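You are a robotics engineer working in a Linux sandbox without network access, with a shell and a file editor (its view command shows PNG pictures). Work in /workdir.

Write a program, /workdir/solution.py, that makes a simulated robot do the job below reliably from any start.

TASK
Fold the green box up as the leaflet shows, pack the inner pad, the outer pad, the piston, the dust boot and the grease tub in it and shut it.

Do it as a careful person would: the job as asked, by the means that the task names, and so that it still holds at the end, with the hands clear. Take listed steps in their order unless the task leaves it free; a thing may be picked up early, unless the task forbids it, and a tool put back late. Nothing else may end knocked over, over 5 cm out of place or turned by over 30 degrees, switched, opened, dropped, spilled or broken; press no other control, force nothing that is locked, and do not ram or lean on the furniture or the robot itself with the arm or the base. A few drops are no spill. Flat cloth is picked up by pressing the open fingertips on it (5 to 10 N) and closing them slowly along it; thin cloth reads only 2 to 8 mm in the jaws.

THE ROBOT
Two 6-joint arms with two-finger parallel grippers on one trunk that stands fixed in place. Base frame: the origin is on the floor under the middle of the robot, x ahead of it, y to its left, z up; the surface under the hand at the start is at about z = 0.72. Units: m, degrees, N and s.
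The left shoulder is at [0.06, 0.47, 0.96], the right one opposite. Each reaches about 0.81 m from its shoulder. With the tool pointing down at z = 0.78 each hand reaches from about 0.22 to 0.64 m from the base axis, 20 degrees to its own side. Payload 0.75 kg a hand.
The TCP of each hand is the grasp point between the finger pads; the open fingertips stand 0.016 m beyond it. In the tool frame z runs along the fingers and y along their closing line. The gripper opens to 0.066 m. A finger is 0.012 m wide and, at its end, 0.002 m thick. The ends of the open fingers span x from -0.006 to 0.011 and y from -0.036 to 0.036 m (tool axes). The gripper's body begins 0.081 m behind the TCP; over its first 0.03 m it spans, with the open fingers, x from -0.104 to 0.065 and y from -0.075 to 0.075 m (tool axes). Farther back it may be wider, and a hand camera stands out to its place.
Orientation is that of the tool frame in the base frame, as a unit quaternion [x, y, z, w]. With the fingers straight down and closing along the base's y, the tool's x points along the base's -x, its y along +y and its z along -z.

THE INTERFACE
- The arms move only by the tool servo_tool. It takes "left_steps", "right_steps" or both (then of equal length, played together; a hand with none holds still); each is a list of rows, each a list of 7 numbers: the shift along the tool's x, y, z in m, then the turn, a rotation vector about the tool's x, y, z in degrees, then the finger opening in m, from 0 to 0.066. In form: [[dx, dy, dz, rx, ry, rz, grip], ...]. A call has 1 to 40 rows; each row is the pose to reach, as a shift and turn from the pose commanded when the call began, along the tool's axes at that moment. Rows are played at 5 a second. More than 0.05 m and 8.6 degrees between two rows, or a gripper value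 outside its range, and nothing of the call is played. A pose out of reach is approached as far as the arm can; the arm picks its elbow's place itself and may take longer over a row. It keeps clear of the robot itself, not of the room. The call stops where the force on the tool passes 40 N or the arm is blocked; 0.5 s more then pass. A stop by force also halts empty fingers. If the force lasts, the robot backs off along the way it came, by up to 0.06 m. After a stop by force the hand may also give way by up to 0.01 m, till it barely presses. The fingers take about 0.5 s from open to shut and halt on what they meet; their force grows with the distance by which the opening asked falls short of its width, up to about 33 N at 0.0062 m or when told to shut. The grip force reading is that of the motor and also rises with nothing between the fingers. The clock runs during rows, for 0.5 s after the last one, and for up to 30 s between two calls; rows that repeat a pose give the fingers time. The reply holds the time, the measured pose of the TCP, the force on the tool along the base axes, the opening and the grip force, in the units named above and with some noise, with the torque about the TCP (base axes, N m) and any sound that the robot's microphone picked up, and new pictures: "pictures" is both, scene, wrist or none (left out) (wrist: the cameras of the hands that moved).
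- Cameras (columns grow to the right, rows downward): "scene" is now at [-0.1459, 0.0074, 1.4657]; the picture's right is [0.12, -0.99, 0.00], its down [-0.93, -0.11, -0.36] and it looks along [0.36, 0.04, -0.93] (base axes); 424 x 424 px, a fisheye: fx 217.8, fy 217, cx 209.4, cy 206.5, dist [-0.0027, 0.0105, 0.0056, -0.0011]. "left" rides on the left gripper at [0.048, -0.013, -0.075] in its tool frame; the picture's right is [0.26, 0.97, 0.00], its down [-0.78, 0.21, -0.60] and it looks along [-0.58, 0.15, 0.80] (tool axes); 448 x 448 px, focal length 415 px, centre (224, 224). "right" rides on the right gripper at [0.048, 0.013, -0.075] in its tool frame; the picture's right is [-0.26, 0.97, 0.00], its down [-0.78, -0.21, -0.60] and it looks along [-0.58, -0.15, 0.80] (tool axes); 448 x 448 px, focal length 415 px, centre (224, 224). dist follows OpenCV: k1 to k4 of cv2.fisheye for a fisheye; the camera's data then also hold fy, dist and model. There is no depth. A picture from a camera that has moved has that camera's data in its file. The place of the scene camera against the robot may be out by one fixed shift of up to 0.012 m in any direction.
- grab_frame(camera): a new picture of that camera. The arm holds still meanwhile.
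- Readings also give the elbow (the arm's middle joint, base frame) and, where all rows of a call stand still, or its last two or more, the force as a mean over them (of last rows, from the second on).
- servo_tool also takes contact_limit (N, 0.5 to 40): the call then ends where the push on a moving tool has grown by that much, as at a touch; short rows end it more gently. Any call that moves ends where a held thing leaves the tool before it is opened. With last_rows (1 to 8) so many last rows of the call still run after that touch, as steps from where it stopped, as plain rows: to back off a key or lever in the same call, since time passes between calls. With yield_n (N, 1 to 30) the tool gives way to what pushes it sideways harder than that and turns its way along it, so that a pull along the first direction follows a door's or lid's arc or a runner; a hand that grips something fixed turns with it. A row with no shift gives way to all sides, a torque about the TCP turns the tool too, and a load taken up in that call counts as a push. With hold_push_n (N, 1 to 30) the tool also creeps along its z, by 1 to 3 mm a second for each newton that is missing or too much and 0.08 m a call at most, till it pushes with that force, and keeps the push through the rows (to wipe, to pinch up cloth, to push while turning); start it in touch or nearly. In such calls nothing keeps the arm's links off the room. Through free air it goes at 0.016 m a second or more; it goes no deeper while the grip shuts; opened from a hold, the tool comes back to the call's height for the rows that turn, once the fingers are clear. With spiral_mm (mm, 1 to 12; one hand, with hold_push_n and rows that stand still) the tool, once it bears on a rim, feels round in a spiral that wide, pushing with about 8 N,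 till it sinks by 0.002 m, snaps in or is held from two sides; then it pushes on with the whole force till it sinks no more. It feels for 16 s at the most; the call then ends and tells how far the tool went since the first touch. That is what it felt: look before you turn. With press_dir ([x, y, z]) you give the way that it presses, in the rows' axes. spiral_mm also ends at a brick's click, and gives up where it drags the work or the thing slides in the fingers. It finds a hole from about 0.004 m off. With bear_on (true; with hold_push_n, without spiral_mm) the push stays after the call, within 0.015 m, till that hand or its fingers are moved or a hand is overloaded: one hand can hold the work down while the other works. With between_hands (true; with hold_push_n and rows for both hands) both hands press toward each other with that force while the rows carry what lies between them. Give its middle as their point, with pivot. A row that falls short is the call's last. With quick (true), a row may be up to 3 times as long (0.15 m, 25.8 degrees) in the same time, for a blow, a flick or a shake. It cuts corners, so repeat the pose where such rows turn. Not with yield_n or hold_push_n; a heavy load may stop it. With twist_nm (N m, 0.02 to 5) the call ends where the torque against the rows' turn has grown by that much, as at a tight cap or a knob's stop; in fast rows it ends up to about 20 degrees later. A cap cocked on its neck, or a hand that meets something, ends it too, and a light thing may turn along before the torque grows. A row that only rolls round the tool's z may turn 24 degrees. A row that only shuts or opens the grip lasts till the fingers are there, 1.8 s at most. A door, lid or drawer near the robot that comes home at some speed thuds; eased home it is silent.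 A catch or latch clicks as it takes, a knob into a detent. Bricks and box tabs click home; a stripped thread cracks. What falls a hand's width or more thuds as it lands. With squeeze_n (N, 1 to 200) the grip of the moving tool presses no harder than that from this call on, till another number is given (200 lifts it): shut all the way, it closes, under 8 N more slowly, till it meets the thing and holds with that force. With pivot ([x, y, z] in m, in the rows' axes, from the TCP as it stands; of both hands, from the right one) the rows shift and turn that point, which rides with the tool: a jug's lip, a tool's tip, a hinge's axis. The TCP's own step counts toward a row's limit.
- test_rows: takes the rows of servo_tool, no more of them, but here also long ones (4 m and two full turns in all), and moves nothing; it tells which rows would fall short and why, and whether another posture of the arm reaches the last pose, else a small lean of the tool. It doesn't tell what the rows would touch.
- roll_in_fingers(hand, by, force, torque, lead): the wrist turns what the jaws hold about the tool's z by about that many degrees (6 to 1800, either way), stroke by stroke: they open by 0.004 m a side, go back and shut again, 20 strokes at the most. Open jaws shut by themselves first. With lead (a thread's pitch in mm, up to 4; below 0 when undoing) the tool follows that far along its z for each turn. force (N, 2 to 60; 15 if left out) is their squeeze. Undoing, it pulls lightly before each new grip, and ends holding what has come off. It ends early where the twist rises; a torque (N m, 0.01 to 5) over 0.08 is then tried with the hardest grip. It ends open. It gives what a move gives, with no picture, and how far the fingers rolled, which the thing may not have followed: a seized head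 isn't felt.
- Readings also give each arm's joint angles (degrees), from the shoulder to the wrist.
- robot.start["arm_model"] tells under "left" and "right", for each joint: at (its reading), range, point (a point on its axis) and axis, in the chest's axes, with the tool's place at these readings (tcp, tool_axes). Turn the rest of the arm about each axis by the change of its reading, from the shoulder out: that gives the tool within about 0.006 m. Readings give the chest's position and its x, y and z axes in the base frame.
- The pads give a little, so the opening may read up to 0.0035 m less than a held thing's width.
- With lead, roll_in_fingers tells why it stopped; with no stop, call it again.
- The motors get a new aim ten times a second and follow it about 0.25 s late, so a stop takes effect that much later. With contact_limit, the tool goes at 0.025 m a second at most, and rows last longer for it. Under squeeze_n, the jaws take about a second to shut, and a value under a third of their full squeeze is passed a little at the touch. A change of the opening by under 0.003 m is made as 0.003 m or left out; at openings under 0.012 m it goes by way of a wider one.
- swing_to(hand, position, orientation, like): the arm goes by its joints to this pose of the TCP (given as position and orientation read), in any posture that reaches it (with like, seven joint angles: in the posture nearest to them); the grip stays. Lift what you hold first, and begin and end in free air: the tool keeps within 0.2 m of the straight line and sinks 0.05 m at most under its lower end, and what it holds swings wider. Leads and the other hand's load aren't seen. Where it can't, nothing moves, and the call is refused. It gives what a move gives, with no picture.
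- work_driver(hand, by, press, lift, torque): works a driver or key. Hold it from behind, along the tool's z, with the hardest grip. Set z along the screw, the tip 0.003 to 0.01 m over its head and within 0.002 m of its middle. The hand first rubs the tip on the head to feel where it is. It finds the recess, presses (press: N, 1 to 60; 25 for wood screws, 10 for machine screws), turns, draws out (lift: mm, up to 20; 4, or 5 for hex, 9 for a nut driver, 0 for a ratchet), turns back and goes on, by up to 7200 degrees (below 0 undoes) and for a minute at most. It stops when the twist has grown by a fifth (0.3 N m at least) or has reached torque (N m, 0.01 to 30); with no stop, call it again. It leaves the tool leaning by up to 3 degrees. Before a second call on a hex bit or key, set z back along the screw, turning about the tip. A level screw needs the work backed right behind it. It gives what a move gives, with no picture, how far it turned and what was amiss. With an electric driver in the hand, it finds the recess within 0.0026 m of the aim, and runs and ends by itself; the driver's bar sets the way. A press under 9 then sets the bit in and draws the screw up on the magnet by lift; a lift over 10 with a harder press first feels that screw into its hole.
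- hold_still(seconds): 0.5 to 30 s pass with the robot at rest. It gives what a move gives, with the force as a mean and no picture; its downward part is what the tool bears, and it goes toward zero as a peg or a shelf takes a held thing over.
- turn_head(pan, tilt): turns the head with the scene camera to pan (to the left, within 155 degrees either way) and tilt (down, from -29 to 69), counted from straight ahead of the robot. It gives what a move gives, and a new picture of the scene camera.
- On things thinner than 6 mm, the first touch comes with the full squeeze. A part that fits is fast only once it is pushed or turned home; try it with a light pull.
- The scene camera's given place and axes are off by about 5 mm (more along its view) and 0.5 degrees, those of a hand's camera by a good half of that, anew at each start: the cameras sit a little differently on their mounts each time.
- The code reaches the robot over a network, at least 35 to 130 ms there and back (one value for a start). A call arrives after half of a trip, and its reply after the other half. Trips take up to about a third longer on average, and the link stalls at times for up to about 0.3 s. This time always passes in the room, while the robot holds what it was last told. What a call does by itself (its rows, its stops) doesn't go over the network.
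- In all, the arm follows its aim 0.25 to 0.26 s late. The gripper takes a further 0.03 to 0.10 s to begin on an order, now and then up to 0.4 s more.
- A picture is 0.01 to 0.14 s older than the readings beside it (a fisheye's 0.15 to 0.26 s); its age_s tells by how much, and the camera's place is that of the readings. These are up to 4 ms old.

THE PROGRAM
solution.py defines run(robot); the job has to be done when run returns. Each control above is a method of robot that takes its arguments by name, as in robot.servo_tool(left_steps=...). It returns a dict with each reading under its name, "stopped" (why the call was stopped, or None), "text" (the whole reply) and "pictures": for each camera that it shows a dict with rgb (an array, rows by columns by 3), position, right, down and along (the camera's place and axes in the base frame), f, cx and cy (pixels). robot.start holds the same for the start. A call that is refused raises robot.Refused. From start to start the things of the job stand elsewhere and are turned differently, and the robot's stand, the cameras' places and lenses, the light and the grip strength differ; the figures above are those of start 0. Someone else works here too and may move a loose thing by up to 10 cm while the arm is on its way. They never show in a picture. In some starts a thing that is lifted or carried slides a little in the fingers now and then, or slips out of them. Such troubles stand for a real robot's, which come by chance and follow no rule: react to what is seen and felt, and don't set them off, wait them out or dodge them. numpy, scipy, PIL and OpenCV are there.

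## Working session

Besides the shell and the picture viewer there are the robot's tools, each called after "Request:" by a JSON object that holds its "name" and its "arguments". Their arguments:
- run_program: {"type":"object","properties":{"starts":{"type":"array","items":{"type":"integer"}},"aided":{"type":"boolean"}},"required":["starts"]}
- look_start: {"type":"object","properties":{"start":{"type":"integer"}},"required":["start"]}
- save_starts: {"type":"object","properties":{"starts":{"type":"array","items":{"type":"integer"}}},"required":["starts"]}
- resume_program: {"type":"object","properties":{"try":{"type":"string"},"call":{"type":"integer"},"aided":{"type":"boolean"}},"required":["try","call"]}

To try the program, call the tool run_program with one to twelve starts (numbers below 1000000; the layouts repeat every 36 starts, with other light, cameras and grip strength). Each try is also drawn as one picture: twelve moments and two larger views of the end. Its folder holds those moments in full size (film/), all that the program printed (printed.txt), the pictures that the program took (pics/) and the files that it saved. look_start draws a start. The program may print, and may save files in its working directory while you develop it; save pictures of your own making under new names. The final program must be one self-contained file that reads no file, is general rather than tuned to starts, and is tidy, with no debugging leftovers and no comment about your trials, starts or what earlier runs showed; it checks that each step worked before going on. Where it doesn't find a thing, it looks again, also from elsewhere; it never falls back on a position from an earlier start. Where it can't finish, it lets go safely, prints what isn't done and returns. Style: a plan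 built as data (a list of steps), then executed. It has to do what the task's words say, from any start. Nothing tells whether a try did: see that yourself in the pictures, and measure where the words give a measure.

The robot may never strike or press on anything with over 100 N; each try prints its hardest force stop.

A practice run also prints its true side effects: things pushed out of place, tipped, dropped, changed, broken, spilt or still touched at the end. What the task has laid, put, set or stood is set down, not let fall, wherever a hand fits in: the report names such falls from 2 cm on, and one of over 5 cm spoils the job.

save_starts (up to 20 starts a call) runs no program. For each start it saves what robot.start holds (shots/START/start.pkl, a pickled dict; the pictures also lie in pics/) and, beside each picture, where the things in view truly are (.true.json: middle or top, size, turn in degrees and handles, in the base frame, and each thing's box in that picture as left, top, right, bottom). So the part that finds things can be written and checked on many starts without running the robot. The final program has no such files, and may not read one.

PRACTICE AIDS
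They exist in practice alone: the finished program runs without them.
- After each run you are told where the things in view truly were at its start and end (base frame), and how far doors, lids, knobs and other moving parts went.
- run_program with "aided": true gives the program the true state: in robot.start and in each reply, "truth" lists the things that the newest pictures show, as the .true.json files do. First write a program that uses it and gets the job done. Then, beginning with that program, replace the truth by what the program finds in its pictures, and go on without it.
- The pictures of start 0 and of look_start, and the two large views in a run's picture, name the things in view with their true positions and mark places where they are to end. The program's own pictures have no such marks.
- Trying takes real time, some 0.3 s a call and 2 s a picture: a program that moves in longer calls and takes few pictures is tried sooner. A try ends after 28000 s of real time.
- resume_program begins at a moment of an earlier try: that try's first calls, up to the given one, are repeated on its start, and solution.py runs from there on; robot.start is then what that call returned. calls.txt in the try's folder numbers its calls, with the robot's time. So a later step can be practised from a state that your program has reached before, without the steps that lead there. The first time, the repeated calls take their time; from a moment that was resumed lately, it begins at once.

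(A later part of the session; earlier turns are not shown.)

```bash
cd /workdir && cat src/i_check.py src/k_shift.py src/r_stage.py src/s_plan.py exp/full.py exp/devkit.py build.sh
```

```text
# ---------------------------------------------------------------- checking on the box

LENS = {'rgb': np.zeros((448, 448, 3)), 'f': 415., 'cx': 224., 'cy': 224.}


def hide_robot(room, view, camera):
    """Marks what the deck, and the arms apart from the camera's own, hide in a picture."""
    rows, columns = view.light.shape
    uv = np.stack(np.meshgrid(np.arange(1.5, columns, 4), np.arange(1.5, rows, 4)), -1)
    deck = (np.minimum(*(view.onto(uv, z)[..., 0] for z in (.836, TABLE))) < .19).astype(np.float32)
    view.hidden = np.maximum(view.hidden, cv2.resize(deck, (columns, rows)))
    for hand in set(HANDS) - {camera}:
        arm = room.rig.arm[hand]
        P = apply(inv(view.pose), arm_balls(arm, arm.q, arm.width))
        for (u, v), depth, radius in zip(view.pixels(P), P[:, 2], RADII + .003):
            if depth > .03:
                cv2.circle(view.hidden, (int(u), int(v)), int(view.focal[0] * radius / depth) + 1, 1, -1)
    return view


def gap_between(A, B):
    """How far apart two poses of the box are, at the worse of its two ends."""
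    ends = [(0, -.1, 0), (0, .2, 0)]
    return np.linalg.norm(apply(A, ends) - apply(B, ends), axis=1).max()


def still_in_place(room):
    """Looks by the head for the box round its known place. If it has gone elsewhere, that becomes its known place."""
    view = hide_robot(room, room.rig.look('scene'), 'scene')
    pose, match = find_box(view, room.angles, room.box, .14, 45)
    here, there = (Fit(view, guess, room.angles, box_spread=(.01, 4.)) for guess in (room.box, pose))
    best = there if match > .2 and there.count > 1.2 * here.count else here
    print('head', round(match, 2), here.count, there.count, '%.2f' % best.share, round(gap_between(best.pose, room.box) * 1000))  # DEV
    if best.count > 30 and gap_between(best.pose, room.box) > .01:
        room.box = best.pose
        return False
    return True


def confirm(room):
    if not still_in_place(room):
        raise Trouble('the box has been moved')


def viewpoints(room, hand, target, loose, worked):
    """Poses of a hand that looks at a point of the box, each with a cost that grows with the doubt its picture would leave."""
    arm, options, prior = room.rig.arm[hand], [], prior_of(loose)
    view = View(LENS, np.eye(4))
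    fingers = finger_mask(view, arm.mount, WIDE)
    for slant, bearings in ((0, [0]), (20, range(0, 360, 60)), (38, range(15, 360, 45))):
        for eye in (target + turn(EZ, bearing) @ turn(EY, slant) @ EZ * far for bearing in bearings for far in (.19, .26)):
            ways = [(arm.joints(pose), pose) for pose in camera_poses(hand, eye, target, 20)]
            ways = [(np.abs(q - arm.goal).max() / 150 + max(0, 1 - slack(q) / 14), pose) for q, pose in ways if slack(q) > 5 and q[4] > 12]
            for cost, pose in sorted(ways, key=lambda way: way[0])[:4:3]:
                view.pose, view.hidden = pose @ arm.mount, fingers
                J = rim_slopes(hide_robot(room, view, hand), inv(view.pose) @ room.box, room.angles, loose)[3]
                spread = np.linalg.inv(J.T @ J / 4 + prior)
                x, y, _ = apply(inv(room.box), target)
                lever = np.array([(1, 0, 0, 0, 0, -y), (0, 1, 0, 0, 0, x), (0, 0, 0, 0, 0, .1)])
                doubt = 1000 * np.sqrt(np.trace(lever @ spread[:6, :6] @ lever.T))
                doubt += sum(np.degrees(np.sqrt(spread[6 + k, 6 + k])) for k, name in enumerate(loose) if name in worked)
                options.append((cost + doubt, pose))
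    return options


def inspect(room, hand, worked=(), near=('floor',)):
    """Measures the box's pose, and its folds, by a hand's camera. The folds just worked may have any angle."""
    loose = {name: 4. for name, angle in room.angles.items() if abs(angle) > 2} | {name: 8. for name in worked}
    tried = []
    for _ in range(4):
        frames = panel_frames(room.angles)
        target = apply(room.box, np.mean([apply(frames[name], (*PANELS[name][3].mean(0), 0)) for name in worked or near], 0))
        options = [(cost, pose) for cost, pose in viewpoints(room, hand, target, loose, worked)
                   if all(np.linalg.norm((pose @ CAMERA[hand])[:3, 3] - eye) > .08 for eye in tried)]
        view = look_from(room, hand, options)
        if view is None:
            break
        tried.append(view.pose[:3, 3])
        fit = Fit(hide_robot(room, view, hand), room.box, room.angles, loose, worked, (24, 16, 10, 6, 3))
        angles = fit.angles
        for name in worked:
            angles[name] = find_angle(view, inv(fit.camera) @ fit.pose, angles, name, -50 if 'ear' in name else 0, 115)
        fit = Fit(view, fit.pose, angles, loose, reaches=(8, 5, 3, 3))
        own = [fit.close[CARRIES[name][fit.panel]] for name in worked]
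        note_fit(room, fit, own, worked)  # DEV
        if fit.count > 50 and fit.share > .6 and all(close.sum() >= 8 and close.mean() > .5 for close in own):
            room.box, room.angles = frame(turn(EZ, yaw_of(fit.pose)), (*fit.pose[:2, 3], TABLE)), fit.angles
            return
        still_in_place(room)
    raise Trouble('the box does not look as it should')


# ---------------------------------------------------------------- holding and shifting the box with shut fingertips

def leaning(hand, point, leans=(0, 12, 22, 32), rolls=range(0, 360, 45), away=None):
    """Ways to point the tool down at a point, leaning toward its shoulder or another way, as (cost, z, y)."""
    away = unit((SHOULDER[hand] - point) * (1, 1, 0)) if away is None else away
    for lean in leans:
        R = turn(np.cross(EZ, away), lean)
        for roll in rolls:
            yield lean / 30, R @ -EZ, R @ turn(EZ, roll) @ away


SLIDE_SPOTS = {'left': (('lid', .18), ('back', .1), ('floor', .04)), 'right': (('inner', -.15), ('front', -.1), ('floor', -.04), ('floor', -.01))}


def slide_once(room, goal, press=12.):
    """Slides the box toward a pose, with a fingertip of each hand on it."""
    rig, start, spots, axes = room.rig, room.box, {}, {}
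    flat = [name for name, T in panel_frames(room.angles).items() if T[2, 2] > .999]
    path = [(blend(start, goal, s), height) for s, height in ((0, .07), (0, CARD), (.5, CARD), (1, CARD), (1, .07))]
    for hand in HANDS:
        room.park(hand)
    for hand in ('right', 'left'):
        options = []
        for k, (panel, y) in enumerate(SLIDE_SPOTS[hand]):
            for x in (0, .05, -.05) if panel in flat else ():
                for cost, z, closing in leaning(hand, apply(path[2][0], (x, y, CARD))):
                    stroke = [Way(tool_pose(apply(box, (x, y, height)), z, closing), 0., box=box) for box, height in path]
                    options.append((cost + .4 * k + abs(x) * 4, stroke))
        stroke = room.best(hand, options, flat, 'box')
        room.travel(hand, stroke[0].pose, 0.)
        spots[hand], axes[hand] = apply(inv(start) @ stroke[1].pose, TIP), stroke[0].pose[:3, :3]
    confirm(room)
    pull = {h: .5 * press * unit(apply(goal, spot) - apply(start, spot) + 1e-6) for h, spot in spots.items()}

    def go(rows):
        """Each row is the share of the way, the fingertips' height, and how far they press down and pull along."""
        tracks = {}
        for hand, R in axes.items():
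            joints = [rig.arm[hand].goal]
            for s, height, _, _ in rows:
                joints.append(rig.arm[hand].joints(frame(R, apply(blend(start, goal, s), spots[hand]) + EZ * height - R @ TIP), joints[-1]))
            tracks[hand] = rig.track(hand, joints[1:], 0., [pull[hand] * along - EZ * press * down for _, _, down, along in rows])
        if not rig.send(tracks):
            raise Trouble('the box does not slide')

    count = int(max(np.linalg.norm(apply(goal, p) - apply(start, p)) for p in spots.values()) / .01) + 2
    go([(0, height, 0, 0) for height in (.045, .02, .01, .005, 0)] + [(0, 0, 1, 0)] * 2 + [(s, 0, 1, 1) for s in np.linspace(0, 1, count)])
    room.box = goal
    for _ in range(3):
        misses = {h: (apply(arm.aim, TIP) - apply(arm.pose, TIP)) * (1, 1, 0) for h, arm in rig.arm.items()}
        print('slide', {h: (m[:2] * 1000).round().tolist() for h, m in misses.items()})  # DEV
        if max(map(np.linalg.norm, misses.values())) < .002:
            break
        for hand, miss in misses.items():
            pull[hand] += 600 * miss * min(1, .008 / (np.linalg.norm(miss) + 1e-9))
        go([(1, 0, 1, 1)] * 2)
    go([(1, 0, 1, 0), (1, 0, .4, 0), (1, .01, 0, 0), (1, .035, 0, 0), (1, .07, 0, 0)])


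def slide(room, stage, within):
    """Brings the box to a stage if it is not within reach of that, and measures where it has got to."""
    goal = stage_pose(stage)
    for limit in (within, .005, .008):
        if gap_between(room.box, goal) < limit:
            return
        slide_once(room, goal)
        room.park('right')
        inspect(room, 'left', near=('lid',) if stage == 'wings' else ('floor',))
    if gap_between(room.box, goal) > .015:
        raise Trouble('the box does not get to its place')


def finger_end(depth):
    """The corners of the last stretch of the finger at +y, from its tip."""
    return np.array([(x, y, -up) for up in (0, depth) for x in (-.0049 - .364 * up, .0046 + .25 * up) for y in (.1 * up, .002 + .425 * up)])


def hold_options(room, hand, spots, away, force=17., backing=False, lean=24):
    """Ways to press a flat panel down at one of some spots, with the tool leaning away from the other hand's work.
    With backing, the spot is the foot of a side wall, and the fingers stand where they keep that wall from leaning in."""
    options, away = [], room.box[:3, :3] @ unit(away)
    for k, spot in enumerate(spots):
        point = apply(room.box, (*spot, CARD))
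        for cost, z, y in leaning(hand, point, (lean, lean + 7, lean - 7, lean + 14), range(0, 360, 90 if backing else 45), away):
            down = over = tool_pose(point, z, y)
            if backing:
                outward = np.sign(spot[0]) * room.box[:3, 0]
                shut = np.vstack([finger_end(.046 / -z[2]) * (1, s, 1) for s in (1, -1)])
                down = frame(p=-outward * (shut @ down[:3, :3].T @ outward).max()) @ down
                over = frame(p=-outward * .018) @ down
            options.append((.3 * k + abs(cost - lean / 30) + .6 * abs(np.dot(down[:3, 0], away)),
                            [Way(raised(over, .07), 0.), Way(raised(over, .025), 0.), Way(raised(down, .008), 0., step=.012), Way(down, 0., step=.004),
                             Way(down, 0., -EZ * force, wait=1)]))
    return options


def hold(room, hand, panel, spots, away, work=None, **how):
    """Presses a panel down in the way that leaves the other hand most room for its work."""
    room.park(OTHER[hand])
    options, held = hold_options(room, hand, spots, away, **how), (panel, 'sideL', 'sideR') if how.get('backing') else (panel,)
    if work:
        cost, stroke = room.pair(hand, options, held, work)
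        if stroke is None:
            raise Trouble('no way for both hands')
        options = [(0, stroke)]
        print('pair cost %.2f' % cost)  # DEV
    stroke = room.best(hand, options, held, panel)
    room.travel(hand, stroke[0].pose, 0.)
    confirm(room)
    room.rig.follow(hand, stroke[1:])


def let_go(room, hand):
    """Ends a hold."""
    arm = room.rig.arm[hand]
    room.park(OTHER[hand])
    room.rig.follow(hand, [Way(arm.aim, arm.grip), Way(raised(arm.aim, .01), arm.grip, step=.006), Way(raised(arm.aim, .07), arm.grip)])
    room.park(hand)


def back_off(room, hand):
    """Takes a hand that is still low up out of its work."""
    arm = room.rig.arm[hand]
    height = apply(arm.pose, TIP)[2] - TABLE
    if height < .065:
        opening = min(WIDE, arm.width + .012) if arm.grip + .001 < arm.width else arm.grip
        room.rig.follow(hand, [Way(arm.aim, opening, wait=3), Way(raised(arm.aim, .08 - height), opening, step=.012)], squeeze_n=200)


# ---------------------------------------------------------------- where the box lies for each piece of the work

SIDES, EARS, FRONT = ('sideR', 'sideL'), ('bearL', 'fearL', 'bearR', 'fearR'), ('front', 'top', 'inner')
# stage: the place of the floor's middle, and the folds that are made before the box gets there
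STAGES = {'side': ((.36, .11), ()), 'ears': ((.417, .06), SIDES[:1]), 'front': ((.325, .06), SIDES + EARS[:2]),
          'wings': ((.397, -.095), SIDES + EARS + FRONT), 'lid': ((.34, -.01), SIDES + EARS + FRONT + ('wingL', 'wingR'))}


def stage_pose(stage):
    return frame(p=(*STAGES[stage][0], TABLE))


# ---------------------------------------------------------------- the plan

SLOT_OF = {'inner pad': (-.04, -.021), 'outer pad': (-.034, .035), 'piston': (.066, .004), 'dust boot': (.03, -.024), 'grease tub': (.036, .036)}
# what is to be done, the stage at which it is done, how, and with what
PLAN = [
    ('find the blank', None, get_bearings, ()),
    ('find the parts', None, survey, ()),
    *((f'clear the {name} out of the way', None, set_aside, (name,)) for name in PARTS),
    ('fold the right side up', 'side', crease, ('sideR', [(-.04, -.055), (-.02, -.055)], (-.05, -.03), 158, 9, 86)),
    ('fold the left side up', 'ears', crease, ('sideL', [(.02, -.05), (.04, -.055)], (.05, .03), 158, 9, 86)),
    ('fold the left back ear in', 'ears', fold_ear, ('bearL',)),
    ('fold the left front ear in', 'ears', fold_ear, ('fearL',)),
    ('stand the left side upright', 'ears', set_upright, ('sideL',)),
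    ('fold the right back ear in', 'front', fold_ear, ('bearR',)),
    ('fold the right front ear in', 'front', fold_ear, ('fearR',)),
    ('stand the right side upright', 'front', set_upright, ('sideR',)),
    ('fold the front wall up and roll the inner wall over', 'front', fold_front, ()),
    ('fold the left lid wing up', 'wings', crease, ('wingL', [(.04, .18), (0, .18)], (.03, .015), 154, 9, 84)),
    ('fold the right lid wing up', 'wings', crease, ('wingR', [(-.04, .185), (0, .185)], (-.03, -.015), 154, 9, 84)),
    ('fold the lid flap up', 'wings', crease, ('flap', [(-.06, .185), (-.03, .185)], (.06, .03), 125, 0, 50)),
    *((f'pack the {name}', 'lid', pack, (name, SLOT_OF[name])) for name in PARTS),
    ('shut the lid', 'lid', shut_lid, ()),
]


def hands_clear(room):
    """Takes both hands out of their work, the higher one first."""
    for hand in sorted(HANDS, key=lambda hand: -room.rig.arm[hand].pose[2, 3]):
        back_off(room, hand)
        room.park(hand)


def carry_out(room, step):
    """Does a step of the plan; after a trouble it looks at the box anew and tries again. Tells whether it is done."""
    what, stage, action, arguments = step
    for attempt in range(4):
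        try:
            if attempt:
                hands_clear(room)
            if attempt and action is not get_bearings:
                still_in_place(room)
                inspect(room, 'left')
            if stage:
                slide(room, stage, .005 if attempt else .012)
            action(room, *arguments)
            return True
        except (Trouble, room.rig.robot.Refused) as trouble:
            print(f'{what}: {trouble}')
    return False


FIRST, LAST = None, 99
def run(robot):
    rig, room = lab(robot)
    try:
        for k in range(getattr(room, 'step', 0 if RESUME is None else 2) if FIRST is None else FIRST, min(LAST + 1, len(PLAN))):
            room.step = k; print(f'== {k} {PLAN[k][0]} | call {rig.robot.n} t {rig.reply["time"]:.0f}')
            if not carry_out(room, PLAN[k]): print('GAVE UP'); break
            room.step = k + 1; rig.wait(.5)
    except Exception as e:
        import traceback; traceback.print_exc()
    save(rig)
import pickle, base64, zlib
class Counted:
    def __init__(s, robot, n=0): s.r, s.n, s.start, s.Refused = robot, n, robot.start, robot.Refused
    def __getattr__(s, k):
        f = getattr(s.r, k)
        def g(*a, **kw):
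            s.n += 1
            return f(*a, **kw)
        return g
SHORT = {'left side': 'sideL', 'right side': 'sideR', 'front wall': 'front', 'wall top': 'top', 'inner wall': 'inner', 'back wall': 'back', 'lid': 'lid', 'lid flap': 'flap',
         'left front ear': 'fearL', 'right front ear': 'fearR', 'left back ear': 'bearL', 'right back ear': 'bearR', 'left lid wing': 'wingL', 'right lid wing': 'wingR'}
def truth_of(truth):
    A, B = {}, None
    for t in truth or []:
        if 'now' in t and t['name'][10:] in SHORT: A[SHORT[t['name'][10:]]] = t['now']
        if t['name'] == 'green box': B = t
    return A, B
SHOWN = {}
def say(rig, tag, hand=None, box=None):
    A, B = truth_of(rig.reply.get('truth'))
    s = f'{rig.robot.n} {tag:10s}'
    if hand:
        a = rig.arm[hand]; tip = apply(inv(box) @ a.pose, TIP) * 1000; aim = apply(inv(box) @ a.aim, TIP) * 1000
        s += ' tip %.0f %.0f %.1f miss %.1f %.1f %.1f' % (*tip, *(tip - aim)) + ' F %.0f %.0f %.0f' % tuple(box[:3, :3].T @ a.force) + ' w %.1f g %.0f' % (a.width * 1000, rig.reply[hand + '_grasp_force'])
    s += " | " + " ".join(f"{k} {v:.1f}" for k, v in sorted(A.items()) if abs(v - SHOWN.get(k, 0)) > .45); SHOWN.update({k: v for k, v in A.items() if abs(v - SHOWN.get(k, 0)) > .45})
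    if B: s += ' | %.0f %.0f %.0f y%.0f t%.0f' % (*np.array(B['centre']) * 1000, B['yaw'], B['tilt'])
    for k in rig.reply:
        if 'sound' in k or 'hear' in k or k != 'text' and 'click' in str(rig.reply[k])[:200]: s += f' {k}={rig.reply[k]}'
    print(s)
def dump_state(rig):
    room = getattr(rig, 'room', None)
    if room is None: return None
    return pickle.dumps({k: v for k, v in vars(room).items() if k not in ('rig', 'bench', 'views', 'note')})
def pack_bench(b): return dict(top=b.top, bare=b.bare, heights=np.round(b.heights / b.CELL).astype(np.uint8))
def unpack_bench(d):
    b = Bench.__new__(Bench); b.top, b.bare, b.heights = d['top'], d['bare'], d['heights'] * Bench.CELL
    b.places = b.CORNER + b.CELL * np.moveaxis(np.indices((*b.SHAPE[:2], 1)), 0, -1)[:, :, 0]
    b.field = (ndimage.distance_transform_edt(np.arange(b.SHAPE[2]) >= d['heights'][..., None]) - .5) * b.CELL
    return b
def lab(robot):
    if RESUME is None:
        rig = Rig(Counted(robot)); return rig, Room(rig)
    ds = [pickle.loads(zlib.decompress(base64.b64decode(r))) for r in RESUME]
    d = min(ds, key=lambda d: abs(d['time'] - robot.start['time']) + 100 * sum(np.abs(d['arms'][h]['read'][:3, 3] - robot.start[h + '_position']).sum() for h in HANDS))
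    rig = Rig(Counted(robot, d['n'])); room = Room(rig)
    for h, a in rig.arm.items(): vars(a).update(d['arms'][h])
    rig.scene_error = d['scene_error']; rig.clicks = d['clicks']; vars(room).update(d['state']); room.bench = unpack_bench(d['bench'])
    return rig, room
def save(rig):
    if getattr(rig.room, 'bench', None): rig.log.append(dict(bench=pack_bench(rig.room.bench)))
    pickle.dump(rig.log, open('log.pkl', 'wb'))
def sync(rig, room, tag='', hand=None): say(rig, tag, hand, room.box)
def truth_pose(truth, angles):
    A, B = truth_of(truth); F = panel_frames({**angles, **A}); a, b = [], []
    for t in truth or []:
        n = 'floor' if t['name'] == 'green box' else SHORT.get(t['name'][10:]) if 'now' in t else None
        if n and n[:4] != 'wing':
            o = PANELS[n][3]; a.append(apply(F[n], (*(o.min(0) + o.max(0)) / 2, CARD / 2))[:2]); b.append(t['centre'][:2])
    if len(a) < 3: return None
    a, b = np.array(a), np.array(b); u, v = a - a.mean(0), b - b.mean(0)
    R = turn(EZ, np.degrees(np.arctan2((u[:, 0] * v[:, 1] - u[:, 1] * v[:, 0]).sum(), (u * v).sum())))
    return frame(R, (*(b.mean(0) - R[:2, :2] @ a.mean(0)), TABLE))
def note_fit(room, fit, own, worked):
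    truth = room.rig.log[-1].get('truth'); A = truth_of(truth)[0]
    d = inv(room.box) @ fit.pose; T = truth_pose(truth, fit.angles); e = None if T is None else inv(T) @ fit.pose
    print(room.rig.robot.n, ' fit %d %.2f' % (fit.count, fit.share), 'moved %.0f %.0f %.1f' % (*d[:2, 3] * 1000, yaw_of(d)), '' if e is None else 'err %.0f %.0f %.1f' % (*e[:2, 3] * 1000, yaw_of(e)),
          ' '.join('%s %.0f(%.0f) %d/%d' % (n, fit.angles[n], A.get(n, -99), c.sum(), len(c)) for n, c in zip(worked, own)),
          ' '.join('%s %.0f(%.0f)' % (n, a, A[n]) for n, a in fit.angles.items() if n in A and n not in worked and abs(a - A[n]) > 2.5))
#!/bin/bash
# build.sh exp/X.py [RUN:START:CALL|last ...]
cd /workdir; cat src/[a-y]_*.py exp/devkit.py > solution.py; X=$1; shift
if [ -n "$1" ]; then python3 - "$@" >> solution.py <<'P'
import sys,glob,zlib,base64,pickle
out=[]
for spec in sys.argv[1:]:
    run,start,call=spec.split(':')
    f=glob.glob(f'/workdir/runs/{int(run):03d}_start{start}')[0]; A=pickle.load(open(f+'/log.pkl','rb'))
    e=[e for e in A if 'reply' in e and (call=='last' or e['n']<=int(call))][-1]
    n=[int(l.split()[0]) for l in open(f+'/calls.txt') if l.split()[0].isdigit() and abs(float(l.split()[1])-e['reply']['time'])<.06 and 'grab' not in l][-1]
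    b=pickle.dumps(dict(n=n,time=e['reply']['time'],arms=e['arms'],scene_error=e['scene_error'],clicks=e.get('clicks',0),state=pickle.loads(e['state']),bench=A[-1]['bench']))
    out.append(base64.b64encode(zlib.compress(b)).decode()); print('try',f.split('/')[-1],'call',n,file=sys.stderr)
print('RESUME =',repr(out))
P
else echo 'RESUME = None' >> solution.py; fi
cat $X >> solution.py; python3 -m py_compile solution.py
```

```bash
cd /workdir && cat dev.py /tmp/l1.py; cat src/c_model.py; ls runs | tail -8
```

```text
import glob,os,sys,pickle,json
_here=os.path.dirname(os.path.abspath(__file__))
for _f in sorted(glob.glob(_here+'/src/[a-y]_*.py')): exec(compile(open(_f).read(),_f,'exec'))
np.set_printoptions(precision=3,suppress=True,linewidth=170)
exec(open(_here+'/exp/devkit.py').read())
def load(run,start="*"): return pickle.load(open(sorted(glob.glob(f"{_here}/runs/{int(run):03d}_start{start}"))[0]+"/log.pkl","rb"))
def sheet(ims,cols,path='v/a.png',scale=1.):
    ims=[cv2.resize(i,None,fx=scale,fy=scale,interpolation=cv2.INTER_CUBIC if scale>1 else cv2.INTER_AREA) for i in ims]
    H=max(i.shape[0] for i in ims); W=max(i.shape[1] for i in ims); rows=-(-len(ims)//cols)
    g=np.zeros((H*rows,W*cols,3),np.uint8)
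    for k,i in enumerate(ims): g[k//cols*H:k//cols*H+i.shape[0],k%cols*W:k%cols*W+i.shape[1]]=i
    cv2.imwrite(path,g[...,::-1])
def gam(i,g=.6): return (255*(i/255.)**g).astype(np.uint8)
def draw(view,C,B,angles={},scale=1):
    im=cv2.resize(gam(np.clip(view.rgb,0,255),.75),None,fx=scale,fy=scale,interpolation=cv2.INTER_CUBIC)
    panel,P,uv,n=visible_rim(view,inv(C)@B,panel_frames(angles))
    for (u,v) in (uv+.5)*scale-.5: cv2.circle(im,(int(round(u)),int(round(v))),1,(255,0,255),-1)
    return im
def view_of(e):
    v=View(e['pic'],e['pose']); v.hidden=np.unpackbits(e['hidden'])[:v.light.size].reshape(v.light.shape).astype(np.float32); v.hand=e['snap']; v.q=e['q']; return v
def arm_of(e,h):
    a=Arm(h); vars(a).update(e['arms'][h]); return a
def box_of(e):
    s=pickle.loads(e['state']); return s['box'] if isinstance(s,dict) else s
def tips(run,h,lo=0,hi=999):
    for e in load(run):
        if 'reply' in e and lo<=e['n']<=hi and e['state'] and box_of(e) is not None:
            a=arm_of(e,h); B=box_of(e); T=inv(B)@a.pose
            print(e['n'],*[(apply(T,TIP+EY*s*a.width/2)*1000).round(1) for s in (-1,1)],'z',T[:3,2].round(2),'F',(B[:3,:3].T@a.force).round(),'g',e['reply'][h+'_grasp_force'],'w',round(a.width*1000,1),'ask',round(a.grip*1000,1))
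def dry(run,start,n=9999):
    A=load(run,start); e=[e for e in A if 'reply' in e and e['n']<=n][-1]
    rig=Rig.__new__(Rig); rig.arm={h:arm_of(e,h) for h in HANDS}; rig.log=[]; rig.carrying=False; rig.clicks=e.get('clicks',0); rig.reply=e['reply']; rig.rows=0; rig.trace=[]; rig.scene_error=e['scene_error']
    def send(tracks,**o):
        rig.rows+=max(map(len,tracks.values()))+3
        for h,t in tracks.items():
            a=rig.arm[h]; a.command,a.grip=t[-1]; a.q=a.goal; a.width=a.grip
        return True
    rig.send=send; rig.look=lambda c:None; rig.wait=lambda s:setattr(rig,"rows",rig.rows+5*s); room=Room(rig); vars(room).update(pickle.loads(e['state'])); room.bench=unpack_bench(A[-1]['bench'])
    return rig,room
def sync(*a): pass
_base={}
def fresh(box,angles,src=(65,0),parts=False):
    if src not in _base: _base[src]=dry(*src)
    rig,room=_base[src]; room.box=frame(turn(EZ,box[2]),(box[0],box[1],TABLE)); room.angles=dict(angles)
    if not parts: room.parts={}
    for h,a in rig.arm.items(): a.q=a.goal=a.joints(PARK[h]); a.command=PARK[h]; a.grip=a.width=0.
    return rig,room
def trial(box,angles,f,src=(65,0)):
    import io,contextlib,re
    rig,room=fresh(box,angles,src); o=io.StringIO()
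    with contextlib.redirect_stdout(o):
        try: r=f(room)
        except Trouble as e: r=np.inf
    if r is None: r=sum(map(float,re.findall(r'cost (\S+)',o.getvalue())))
    return '  -  ' if r>99 else '%5.1f'%r
def table(title,angles,fs,xs=(.36,.38,.40,.42),ys=(-.02,.02,.06,.1,.14,.18),yaw=0,src=(65,0)):
    print(title,'yaw',yaw,'| y',ys)
    for x in xs: print('%.2f'%x,' | '.join(''.join(trial((x,y,yaw),angles,f,src) for y in ys) for f in fs),flush=True)
def map_picture(b,k=3):
    im=cv2.applyColorMap(np.clip(b.heights*255/.16,0,255).astype(np.uint8),cv2.COLORMAP_JET)[...,::-1].copy()
    im[b.heights==0]=(90,90,90); im[b.bare]=(230,210,170); im[~b.top]=0
    im=cv2.resize(im[::-1,::-1],None,fx=k,fy=k,interpolation=cv2.INTER_NEAREST)
    for y in np.arange(-.7,.7,.1): im[::6,int((.757-y)/.006*k)]=255 if abs(y)>.01 else (255,0,255)
    for x in np.arange(.2,.8,.1): im[int((.877-x)/.006*k),::6]=255
    return im
def why(room,hand,stroke,touch):
    arm,other=room.rig.arm[hand],room.rig.arm[OTHER[hand]]; js=[None]
    for w in stroke: js.append(arm.joints(w.pose,js[-1]))
    js=js[1:]; s=[slack(q) for q in js]; k=int(np.argmin(s)); out='slack %.0f@%d %s'%(s[k],k,None if js[k] is None else js[k].round())
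    others=arm_balls(other,other.q,other.width); G={}
    for k,(q,w) in enumerate(zip(js,stroke)):
        if q is None: continue
        b=arm_balls(arm,q,w.width)
        g=dict(deck=distances(b,[DECK])-RADII,things=room.bench.clearance(b)-RADII,other=(np.linalg.norm(b[:,None]-others,axis=2)-RADII).min(1)-.004-RADII,
               body=(distances(b,[BENCH]+room.panels())-RADII)[~ON_FINGER],fing=(distances(b,room.panels(touch))-RADII)[ON_FINGER])
        for n,v in g.items(): G[n]=min(G.get(n,(9,0)),(v.min(),k))
    return out+' '+' '.join('%s %.0f@%d'%(n,v*1000,k) for n,(v,k) in G.items() if v<.012)
def shot(s):
    d=pickle.load(open(f'{_here}/shots/{s}/start.pkl','rb')); T={}
    for f in glob.glob(f'{_here}/shots/{s}/pics/*.true.json'):
        T.update({t['name']:t for t in json.load(open(f))['things']})
    V={}
    for c,p in d['pictures'].items():
        v=V[c]=View(p); v.hand=c
        if c!='scene': v.hidden=finger_mask(v,CAMERA[c],WIDE,14)
    return V,T
def snaps(run,s='*'):
    L=load(run,s); E=[e for e in L if 'snap' in e]; last=[e for e in L if 'reply' in e][-1]; T={}; V=[]
    for e in E:
        v=view_of(e); v.truth={t['name']:t for t in e['truth'] or []}; T.update(v.truth)
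        if e['snap']!='scene':
            a=arm_of(last,e['snap']); v.pose=a.true_pose(e['q'])@a.mount
        V.append(v)
    return V,T
def rectify(v,c,half,z,cell=.001,yaw=0):
    g=np.arange(-half,half,cell); x,y=np.meshgrid(g,g); R=turn(EZ,yaw)
    P=np.stack([x,y,0*x],-1)@R.T+(c[0],c[1],z)
    return np.clip(sample(v.rgb,v.project(P)),0,255).astype(np.uint8)
import sys; sys.path.insert(0,'/workdir')
from dev import *
def tp(run,s,h,lo,hi):
    for e in load(run,s):
        if 'reply' in e and lo<=e['n']<=hi:
            a=arm_of(e,h); B=box_of(e); T=inv(B)@a.pose; G=inv(B)@a.aim; A=truth_of(e['reply'].get('truth'))[0]
            print(e['n'],*[(apply(T,TIP+EY*k*a.width/2)*1000).round(1) for k in (-1,1)],'rot',np.degrees(G[:3,:3]@rotvec(G[:3,:3].T@T[:3,:3])).round(1),'F',(B[:3,:3].T@a.force).round(),'g',e['reply'][h+'_grasp_force'],'w',round(a.width*1000,1),round(a.grip*1000,1),{k:A[k] for k in sys.argv[6:] if k in A})
tp(int(sys.argv[1]),sys.argv[2],sys.argv[3],int(sys.argv[4]),int(sys.argv[5]))
# ---------------------------------------------------------------- the box's geometry
# Box axes: origin under the middle of the floor, X along the front wall, Y toward the lid, Z up.

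TABLE, CARD = .72, .003


def _both(half):
    return half + [(-x, y) for x, y in half[::-1]]


def _panels():
    """name: (parent, hinge point, hinge axis, outline), all in the flat blank, from millimetres."""
    table = {
        'floor': (None, (0, 0), EX, _both([(101.5, -76.5), (101.5, 76.5)])),
        'front': ('floor', (0, -76.5), -EX, _both([(101.5, -124.7), (101.5, -76.5)])),
        'top': ('front', (0, -124.7), -EX, _both([(98.5, -131.5), (98.5, -124.7)])),
        'inner': ('top', (0, -131.5), -EX, _both([(38.5, -176.3), (40, -179.3), (71.5, -179.3), (73.5, -176.3), (94.7, -176.3), (98.7, -131.5)])),
        'back': ('floor', (0, 76.5), EX, _both([(101.5, 76.5), (101.5, 124.7)])),
        'lid': ('back', (0, 124.7), EX, _both([(97.5, 124.7), (97.5, 267.8)])),
        'flap': ('lid', (0, 267.8), EX, _both([(91.8, 267.8), (81, 307.2)])),
    }
    for s, tag in ((-1, 'L'), (1, 'R')):
        def put(name, parent, point, axis, outline):
            table[name + tag] = (parent, (s * point[0], point[1]), axis, [(s * x, y) for x, y in outline][::s])
        put('side', 'floor', (101.5, 0), -s * EY, [(101.5, -73.3), (149.2, -73.3), (149.2, 73.3), (101.5, 73.3)])
        put('fear', 'side' + tag, (126, -73.3), -EX, [(104.3, -132.4), (137, -132.4), (147.2, -113), (147.2, -73.3), (104.3, -73.3)])
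        put('bear', 'side' + tag, (126, 73.3), EX, [(104.3, 73.3), (147.2, 73.3), (147.2, 108), (137, 128.3), (104.3, 128.3)])
        put('wing', 'lid', (97.2, 196), -s * EY, [(97.2, 130.5), (103, 131.8), (110, 135.1), (117, 142), (125, 152.9), (137, 173.3), (137, 246), (97.2, 260.1)])
    return {name: (parent, vec(*point, 1.5) / 1000, axis, np.array(outline, float) / 1000)
            for name, (parent, point, axis, outline) in table.items()}


PANELS = _panels()
FOLDS = [name for name in PANELS if name != 'floor']
SLOTS = [np.array([(s * x, y) for x, y in ((37.6, -71.8), (74, -71.8), (74, -67.4), (37.6, -67.4))][::s]) / 1000 for s in (-1, 1)]


def panel_frames(angles):
    """Where each panel's flat coordinates go in box axes, at these fold angles (degrees)."""
    F = {'floor': np.eye(4)}
    for name in FOLDS:
        parent, point, axis, _ = PANELS[name]
        a = angles.get(name, 0.)
        F[name] = F[parent] @ hinge(axis, point, a) if a else F[parent]
    return F


065_start0
065_start17
065_start2
065_start24
066_start0
066_start17
066_start29
066_start7
```

```bash
cd /workdir && cut -c1-200 runs/066_start0/printed.txt | grep -v '^slide\|^box \|^head' | sed -n 1,140p
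```

```text
== 0 find the blank | call 0 t 0
calibration ['l', 'l', 'l', 'r', 'r', 'r'] [0.2 0.3 0.4 0.2 0.3 0.2]
== 1 find the parts | call 22 t 40
parts {'inner pad': ([0.481, -0.061], 0.92), 'outer pad': ([0.578, -0.129], 0.83), 'piston': ([0.503, -0.173], 0.95), 'dust boot': ([0.356, -0.13], 0.87), 'grease tub': ([0.384, -0.051], 0.86)} 13
== 2 clear the inner pad out of the way | call 37 t 68
inner pad right cost 2.83 z [-0.08  0.15 -0.98] [ 0.481 -0.061] -> [ 0.532 -0.248] 60
look inner pad 0.87 [-1.  2.]
47 grip       tip 115 -238 2.8 miss 2.0 -0.9 -0.8 F 20 19 -2 w 41.6 g 20 |  | 376 179 721 y-1 t0
48 up         tip 112 -242 40.1 miss -1.2 -4.6 -8.6 F -3 -3 -9 w 41.6 g 20 |  | 376 179 721 y-1 t0
55 down       tip 168 -426 2.8 miss 0.2 -0.2 -0.9 F -9 -5 9 w 41.6 g 20 |  | 376 179 721 y-1 t0
put inner pad 0.91 (array([1.2, 1.2]), 1)
== 3 clear the outer pad out of the way | call 59 t 99
== 4 clear the piston out of the way | call 60 t 101
piston right cost 0.41 z [ 0.  0. -1.] [ 0.503 -0.173] -> [ 0.556 -0.332] 90
look piston 0.99 [ 1.  -0.6]
68 grip       tip 139 -352 10.0 miss -0.0 0.3 1.2 F 11 9 0 w 33.5 g 12 |  | 376 179 721 y-1 t0
69 up         tip 136 -354 50.2 miss -2.1 -1.7 -3.6 F -4 -2 -9 w 33.5 g 12 |  | 376 179 721 y-1 t0
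74 down       tip 192 -510 9.7 miss -0.1 0.4 0.9 F -14 -6 8 w 33.5 g 12 |  | 376 179 721 y-1 t0
put piston 0 False
== 5 clear the dust boot out of the way | call 79 t 135
dust boot right cost 0.57 z [ 0.  0. -1.] [ 0.356 -0.13 ] -> [ 0.424 -0.404] -30
look dust boot 0.89 [ 0. -1.]
86 grip       tip -8 -310 3.6 miss 1.9 1.3 0.8 F -10 -12 4 w 37.4 g 5 |  | 376 179 721 y-1 t0
87 up         tip -9 -310 47.7 miss 1.7 1.3 -0.1 F -3 -2 -8 w 37.4 g 4 |  | 376 179 721 y-1 t0
92 down       tip 58 -584 3.0 miss -2.1 -0.3 0.2 F -2 -1 12 w 37.4 g 4 |  | 376 179 721 y-1 t0
put dust boot 0.94 (array([-3.4, -0.4]), 30)
== 6 clear the grease tub out of the way | call 96 t 164
grease tub right cost 0.72 z [ 0.  0. -1.] [ 0.384 -0.051] -> [ 0.508 -0.38 ] -30
look grease tub 0.97 [0.4 0.6]
106 grip       tip 18 -230 6.2 miss 0.3 1.0 -0.6 F -8 -9 2 w 33.3 g 9 |  | 376 179 721 y-1 t0
107 up         tip 19 -229 51.3 miss 0.9 2.2 -0.5 F 1 3 -8 w 33.3 g 8 |  | 376 179 721 y-1 t0
112 down       tip 143 -559 6.8 miss -1.5 -0.0 -0.0 F 1 -0 10 w 33.3 g 9 |  | 376 179 721 y-1 t0
put grease tub 0.87 (array([-1.8, -0.4]), 30)
== 7 fold the right side up | call 116 t 196
128  fit 161 0.88 moved 4 8 -0.5 err -7 2 0.1  
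140  fit 152 0.86 moved 2 -1 -0.7 err -8 3 0.1  
pair cost 0.15
floor right [ 0.    0.41 -0.91] cost 0.03 slack 19 gap 52 q [60. 43. 76. 14. 40. 51.]
sideR left [-0.06  0.   -1.  ] cost 0.04 slack 15 gap 18 q [ 37.  48.  64.  -1.  68. -55.]
147 work       tip 114 57 14.4 miss 0.9 7.0 -2.4 F 12 -1 -0 w 48.9 g 5 | sideR 33.9 | 366 109 721 y1 t0
150  fit 141 0.97 moved -1 2 2.1 err -5 2 0.1 sideR 13(13) 89/90 
sideR left [-0.09 -0.   -1.  ] cost 0.00 slack 16 gap 15 q [ 36.  49.  65.   0.  68. -54.]
156 work       tip 41 48 24.6 miss 5.2 -1.9 5.4 F 9 -4 14 w 66.0 g 0 | bearR -4.4 fearR -4.4 sideR 137.3 | 363 111 721 y3 t0
162 held       tip 34 48 15.4 miss -1.9 -1.9 -3.8 F 0 3 13 w 66.0 g 0 | bearR -70.7 fearR -70.7 sideR 158.6 | 363 112 721 y3 t0
165  fit 168 0.72 moved -3 3 2.0 err -5 2 0.1 sideR 91(91) 107/164 
== 8 fold the left side up | call 170 t 305
181  fit 103 0.76 moved -6 4 0.7 err -8 3 0.2  
190  fit 127 0.81 moved 2 1 0.6 err -7 3 0.1  
pair cost 0.40
floor right [-0.01  0.52 -0.86] cost 0.13 slack 14 gap 25 q [  45.   48.   69.   29.   43. -154.]
sideL left [ 0.06  0.   -1.  ] cost 0.02 slack 21 gap 16 q [ 59.  29. 100.  -7.  47. -28.]
201 work       tip -115 51 12.5 miss -1.0 1.4 -4.4 F -15 7 12 w 46.8 g 0 | fearR -34.1 sideR 90.7 | 426 58 721 y1 t0
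204  fit 159 0.96 moved 2 -1 -0.4 err -7 3 -0.1 sideL 1(0) 84/85 
sideL left [ 0.06  0.   -1.  ] cost 0.00 slack 21 gap 16 q [ 59.  30. 100.  -7.  47. -29.]
208 work       tip -115 51 12.2 miss -1.7 0.8 -4.4 F -15 9 14 w 47.6 g 0 |  | 427 57 721 y0 t0
211  fit 160 0.95 moved 1 -1 -0.2 err -7 2 -0.1 sideL 1(0) 86/87 
sideL left [ 0.06 -0.   -1.  ] cost 0.00 slack 21 gap 17 q [ 59.  30.  99.  -6.  47. -29.]
214 work       tip -114 52 11.4 miss -0.5 1.6 -5.0 F -15 11 14 w 45.5 g 0 |  | 428 57 721 y0 t0
217  fit 158 0.93 moved 1 -0 -0.2 err -7 3 0.1 sideL 1(0) 85/87 
sideL left [ 0.06 -0.   -1.  ] cost 0.00 slack 20 gap 17 q [ 59.  30.  99.  -6.  47. -29.]
220 work       tip -115 51 12.1 miss -1.3 1.2 -4.4 F -15 11 15 w 46.3 g 0 |  | 429 56 721 y0 t0
stopped: stopped in row 2 (left hand): the force on the tool passed its limit at 40 N (the readings are from after the stop); the commanded pose is now the measured one []
224  fit 158 0.95 moved 2 0 -0.5 err -7 3 -0.1 sideL 0(0) 84/85 
fold the left side up: it stands at 0 degrees
232  fit 126 0.73 moved -1 -0 0.1 err -8 3 0.1  
244  fit 118 0.78 moved -1 -1 -0.6 err -8 2 0.1  
pair cost 0.27
floor right [ 0.    0.41 -0.91] cost 0.23 slack 13 gap 30 q [  47.   49.   65.   18.   49. -142.]
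sideL left [ 0.06 -0.   -1.  ] cost 0.02 slack 21 gap 13 q [ 60.  29. 100.  -7.  47. -29.]
254 work       tip -113 52 12.1 miss 0.4 1.6 -4.5 F -15 10 12 w 46.8 g 0 |  | 424 57 721 y-1 t0
257  fit 157 0.93 moved 2 0 -0.3 err -7 3 0.0 sideL 0(0) 85/86 
sideL left [ 0.06 -0.   -1.  ] cost 0.00 slack 21 gap 13 q [ 59.  29. 100.  -6.  47. -30.]
263 work       tip -116 50 12.8 miss -2.2 -0.3 -3.9 F -18 9 14 w 48.6 g 0 | sideL 5.6 | 425 57 721 y-1 t0
266  fit 147 0.93 moved 1 0 -0.1 err -6 3 0.1 sideL 6(6) 75/75 
sideL left [ 0.09 -0.   -1.  ] cost 0.00 slack 28 gap 14 q [ 60.  30. 102.  -9.  44. -27.]
272 work       tip -36 49 23.6 miss -0.3 -1.0 4.5 F -18 17 17 w 66.0 g 1 | bearL -11.2 fearL -11.3 sideL 141.3 | 431 55 721 y-3 t0
278 held       tip -34 49 20.2 miss 2.4 -1.0 1.1 F -9 8 14 w 66.0 g 1 | bearL -39.4 fearL -39.4 sideL 149.4 | 431 55 721 y-3 t0
281  fit 151 0.69 moved 6 -1 -1.7 err -6 3 0.2 sideL 88(88) 99/166 
== 9 fold the left back ear in | call 286 t 526
294  fit 193 0.75 moved 1 1 -1.8 err -7 2 0.2  
303  fit 189 0.74 moved 1 -0 -0.4 err -6 2 0.2  
pair cost 3.57
floor right [ 0.    0.29 -0.96] cost 0.03 slack 17 gap 15 q [58. 48. 65.  8. 52. 55.]
bearL left [-0.   -0.53 -0.85] cost 2.40 slack 13 gap 17 q [  42.   15.  132.   64.   24. -109.]
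310 bearL      tip -101 34 30.9 miss 0.5 -1.7 -0.8 F -6 5 7 w 9.4 g 9 | bearL 172.0 fearL -17.5 sideL 82.7 | 425 57 721 y-1 t0
313  fit 111 0.88 moved 2 -3 -0.8 err -5 1 0.1 bearL 88(88) 49/56 
== 10 fold the left front ear in | call 318 t 604
pair cost 3.81
floor left [-0.01 -0.29 -0.96] cost 0.02 slack 20 gap 13 q [49. 32. 95. 14. 40. 36.]
fearL right [-0.11  0.53 -0.84] cost 2.65 slack 17 gap 16 q [ 53.  27. 109.  48.  30. -78.]
stopped: stopped in row 8 (right hand): the force on the tool passed its limit at 40 N (the readings are from after the stop); the commanded pose is now the measured one []
327  fit 98 0.92 moved 5 12 2.7 err -6 1 -0.2 fearL -14(-14) 35/36 
fearL right [-0.02  0.63 -0.78] cost 2.85 slack 12 gap 17 q [  54.   28.  113.   73.   22. -104.]
330 fearL      tip -105 -34 32.0 miss 2.9 0.8 -0.0 F -7 -10 6 w 0.0 g 10 | bearL 87.9 fearL 2.5 sideL 79.0 sideR 90.2 | 416 141 721 y29 t0
333  fit 1 0.02 moved 0 -1 0.4 err -29 -71 -30.2 fearL 18(2) 0/20 sideL 75(79)
336  fit 76 0.92 moved 4 -1 0.3 err -4 4 0.1 fearL 3(2) 19/23 
fold the left front ear in: it stands at 3 degrees
345  fit 150 0.82 moved -2 2 -0.0 err -5 6 0.2  
359  fit 163 0.83 moved -1 4 4.4 err -8 2 0.3  
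371  fit 157 0.81 moved -1 -1 0.2 err -8 2 0.3  
pair cost 3.80
floor left [ 0.   -0.29 -0.96] cost 0.02 slack 19 gap 13 q [50. 32. 96. 14. 39. 38.]
fearL right [-0.12  0.53 -0.84] cost 2.65 slack 18 gap 16 q [ 53.  27. 109.  48.  31. -80.]
377 fearL      tip -102 -36 32.3 miss 1.1 0.7 -0.0 F -6 -10 6 w 10.4 g 10 | fearL 172.0 sideL 82.9 sideR 89.5 wingL 0.5 | 424 57 721 y0 t0
380  fit 87 0.80 moved 4 -1 -1.1 err -3 1 -0.9 fearL 90(89) 43/54 
== 11 stand the left side upright | call 385 t 756
pair cost 0.06
floor left [-0.01 -0.41 -0.91] cost 0.01 slack 25 gap 17 q [39. 36. 90. 26. 41. 19.]
sideL right [ 0.17 -0.   -0.98] cost 0.05 slack 19 gap 21 q [ 70.  44.  69. -14.  63.  76.]
392  fit 240 0.88 moved -2 1 1.0 err -6 2 0.2 sideL 76(76) 129/142 
stand the left side upright: it stands at 76 degrees
398  fit 179 0.81 moved -1 -0 0.2 err -7 1 0.4  
pair cost 0.05
floor left [ 0.   -0.41 -0.91] cost 0.00 slack 23 gap 15 q [39. 35. 92. 26. 39. 20.]
sideL right [ 0.17  0.   -0.98] cost 0.05 slack 20 gap 21 q [ 70.  43.  70. -14.  62.  75.]
405  fit 209 0.92 moved 2 -0 -0.4 err -5 1 -0.0 sideL 76(76) 161/172 
stand the left side upright: it stands at 76 degrees
411  fit 176 0.80 moved -2 -0 0.3 err -7 2 0.2  
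pair cost 0.05
floor left [ 0.   -0.41 -0.91] cost 0.00 slack 23 gap 15 q [39. 35. 91. 26. 40. 20.]
sideL right [ 0.17  0.   -0.98] cost 0.05 slack 20 gap 21 q [ 70.  43.  70. -14.  62.  75.]
418  fit 204 0.90 moved 2 -0 -0.3 err -5 2 -0.1 sideL 77(77) 155/168 
stand the left side upright: it stands at 77 degrees
424  fit 175 0.80 moved -2 -0 0.3 err -8 2 0.3  
pair cost 0.05
floor left [ 0.   -0.41 -0.91] cost 0.00 slack 23 gap 16 q [39. 35. 91. 26. 40. 20.]
sideL right [ 0.17  0.   -0.98] cost 0.05 slack 20 gap 21 q [ 70.  43.  70. -14.  62.  75.]
431  fit 185 0.88 moved 2 -0 -0.3 err -5 2 0.0 sideL 89(89) 138/153 
== 12 fold the right back ear in | call 435 t 872
446  fit 172 0.61 moved 6 -1 -1.1 err -7 2 0.1  
458  fit 175 0.60 moved 2 0 -0.8 err -7 2 0.2  
461  fit 210 0.83 moved 3 -0 -0.7 err -6 1 0.2  
pair cost 3.87
floor right [ 0.    0.41 -0.91] cost 1.57 slack 11 gap 10 q [ 53.  49.  66.  16.  47. 134.]
bearR left [-0.14 -0.27 -0.95] cost 0.85 slack 23 gap 15 q [ 31.  40.  79.  18.  59. -71.]
468 bearR      tip 102 37 33.1 miss 0.5 -0.7 1.9 F -11 11 5 w 11.7 g 0 | bearR -34.6 fearL 88.7 sideR 84.4 | 334 58 721 y-1 t0
471  fit 179 0.95 moved 0 -3 0.9 err -6 -0 -0.1 bearR -34(-34) 35/40 
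bearR left [-0.13 -0.27 -0.95] cost 0.83 slack 22 gap 13 q [ 33.  43.  74.  17.  61. -67.]
474 bearR      tip 100 37 32.0 miss -0.3 -0.5 0.8 F -15 12 4 w 12.2 g 0 | bearR 168.2 fearR -33.6 | 334 57 721 y0 t0
477  fit 195 0.90 moved 0 -1 0.1 err -6 -1 -0.1 bearR 87(87) 58/72 
```

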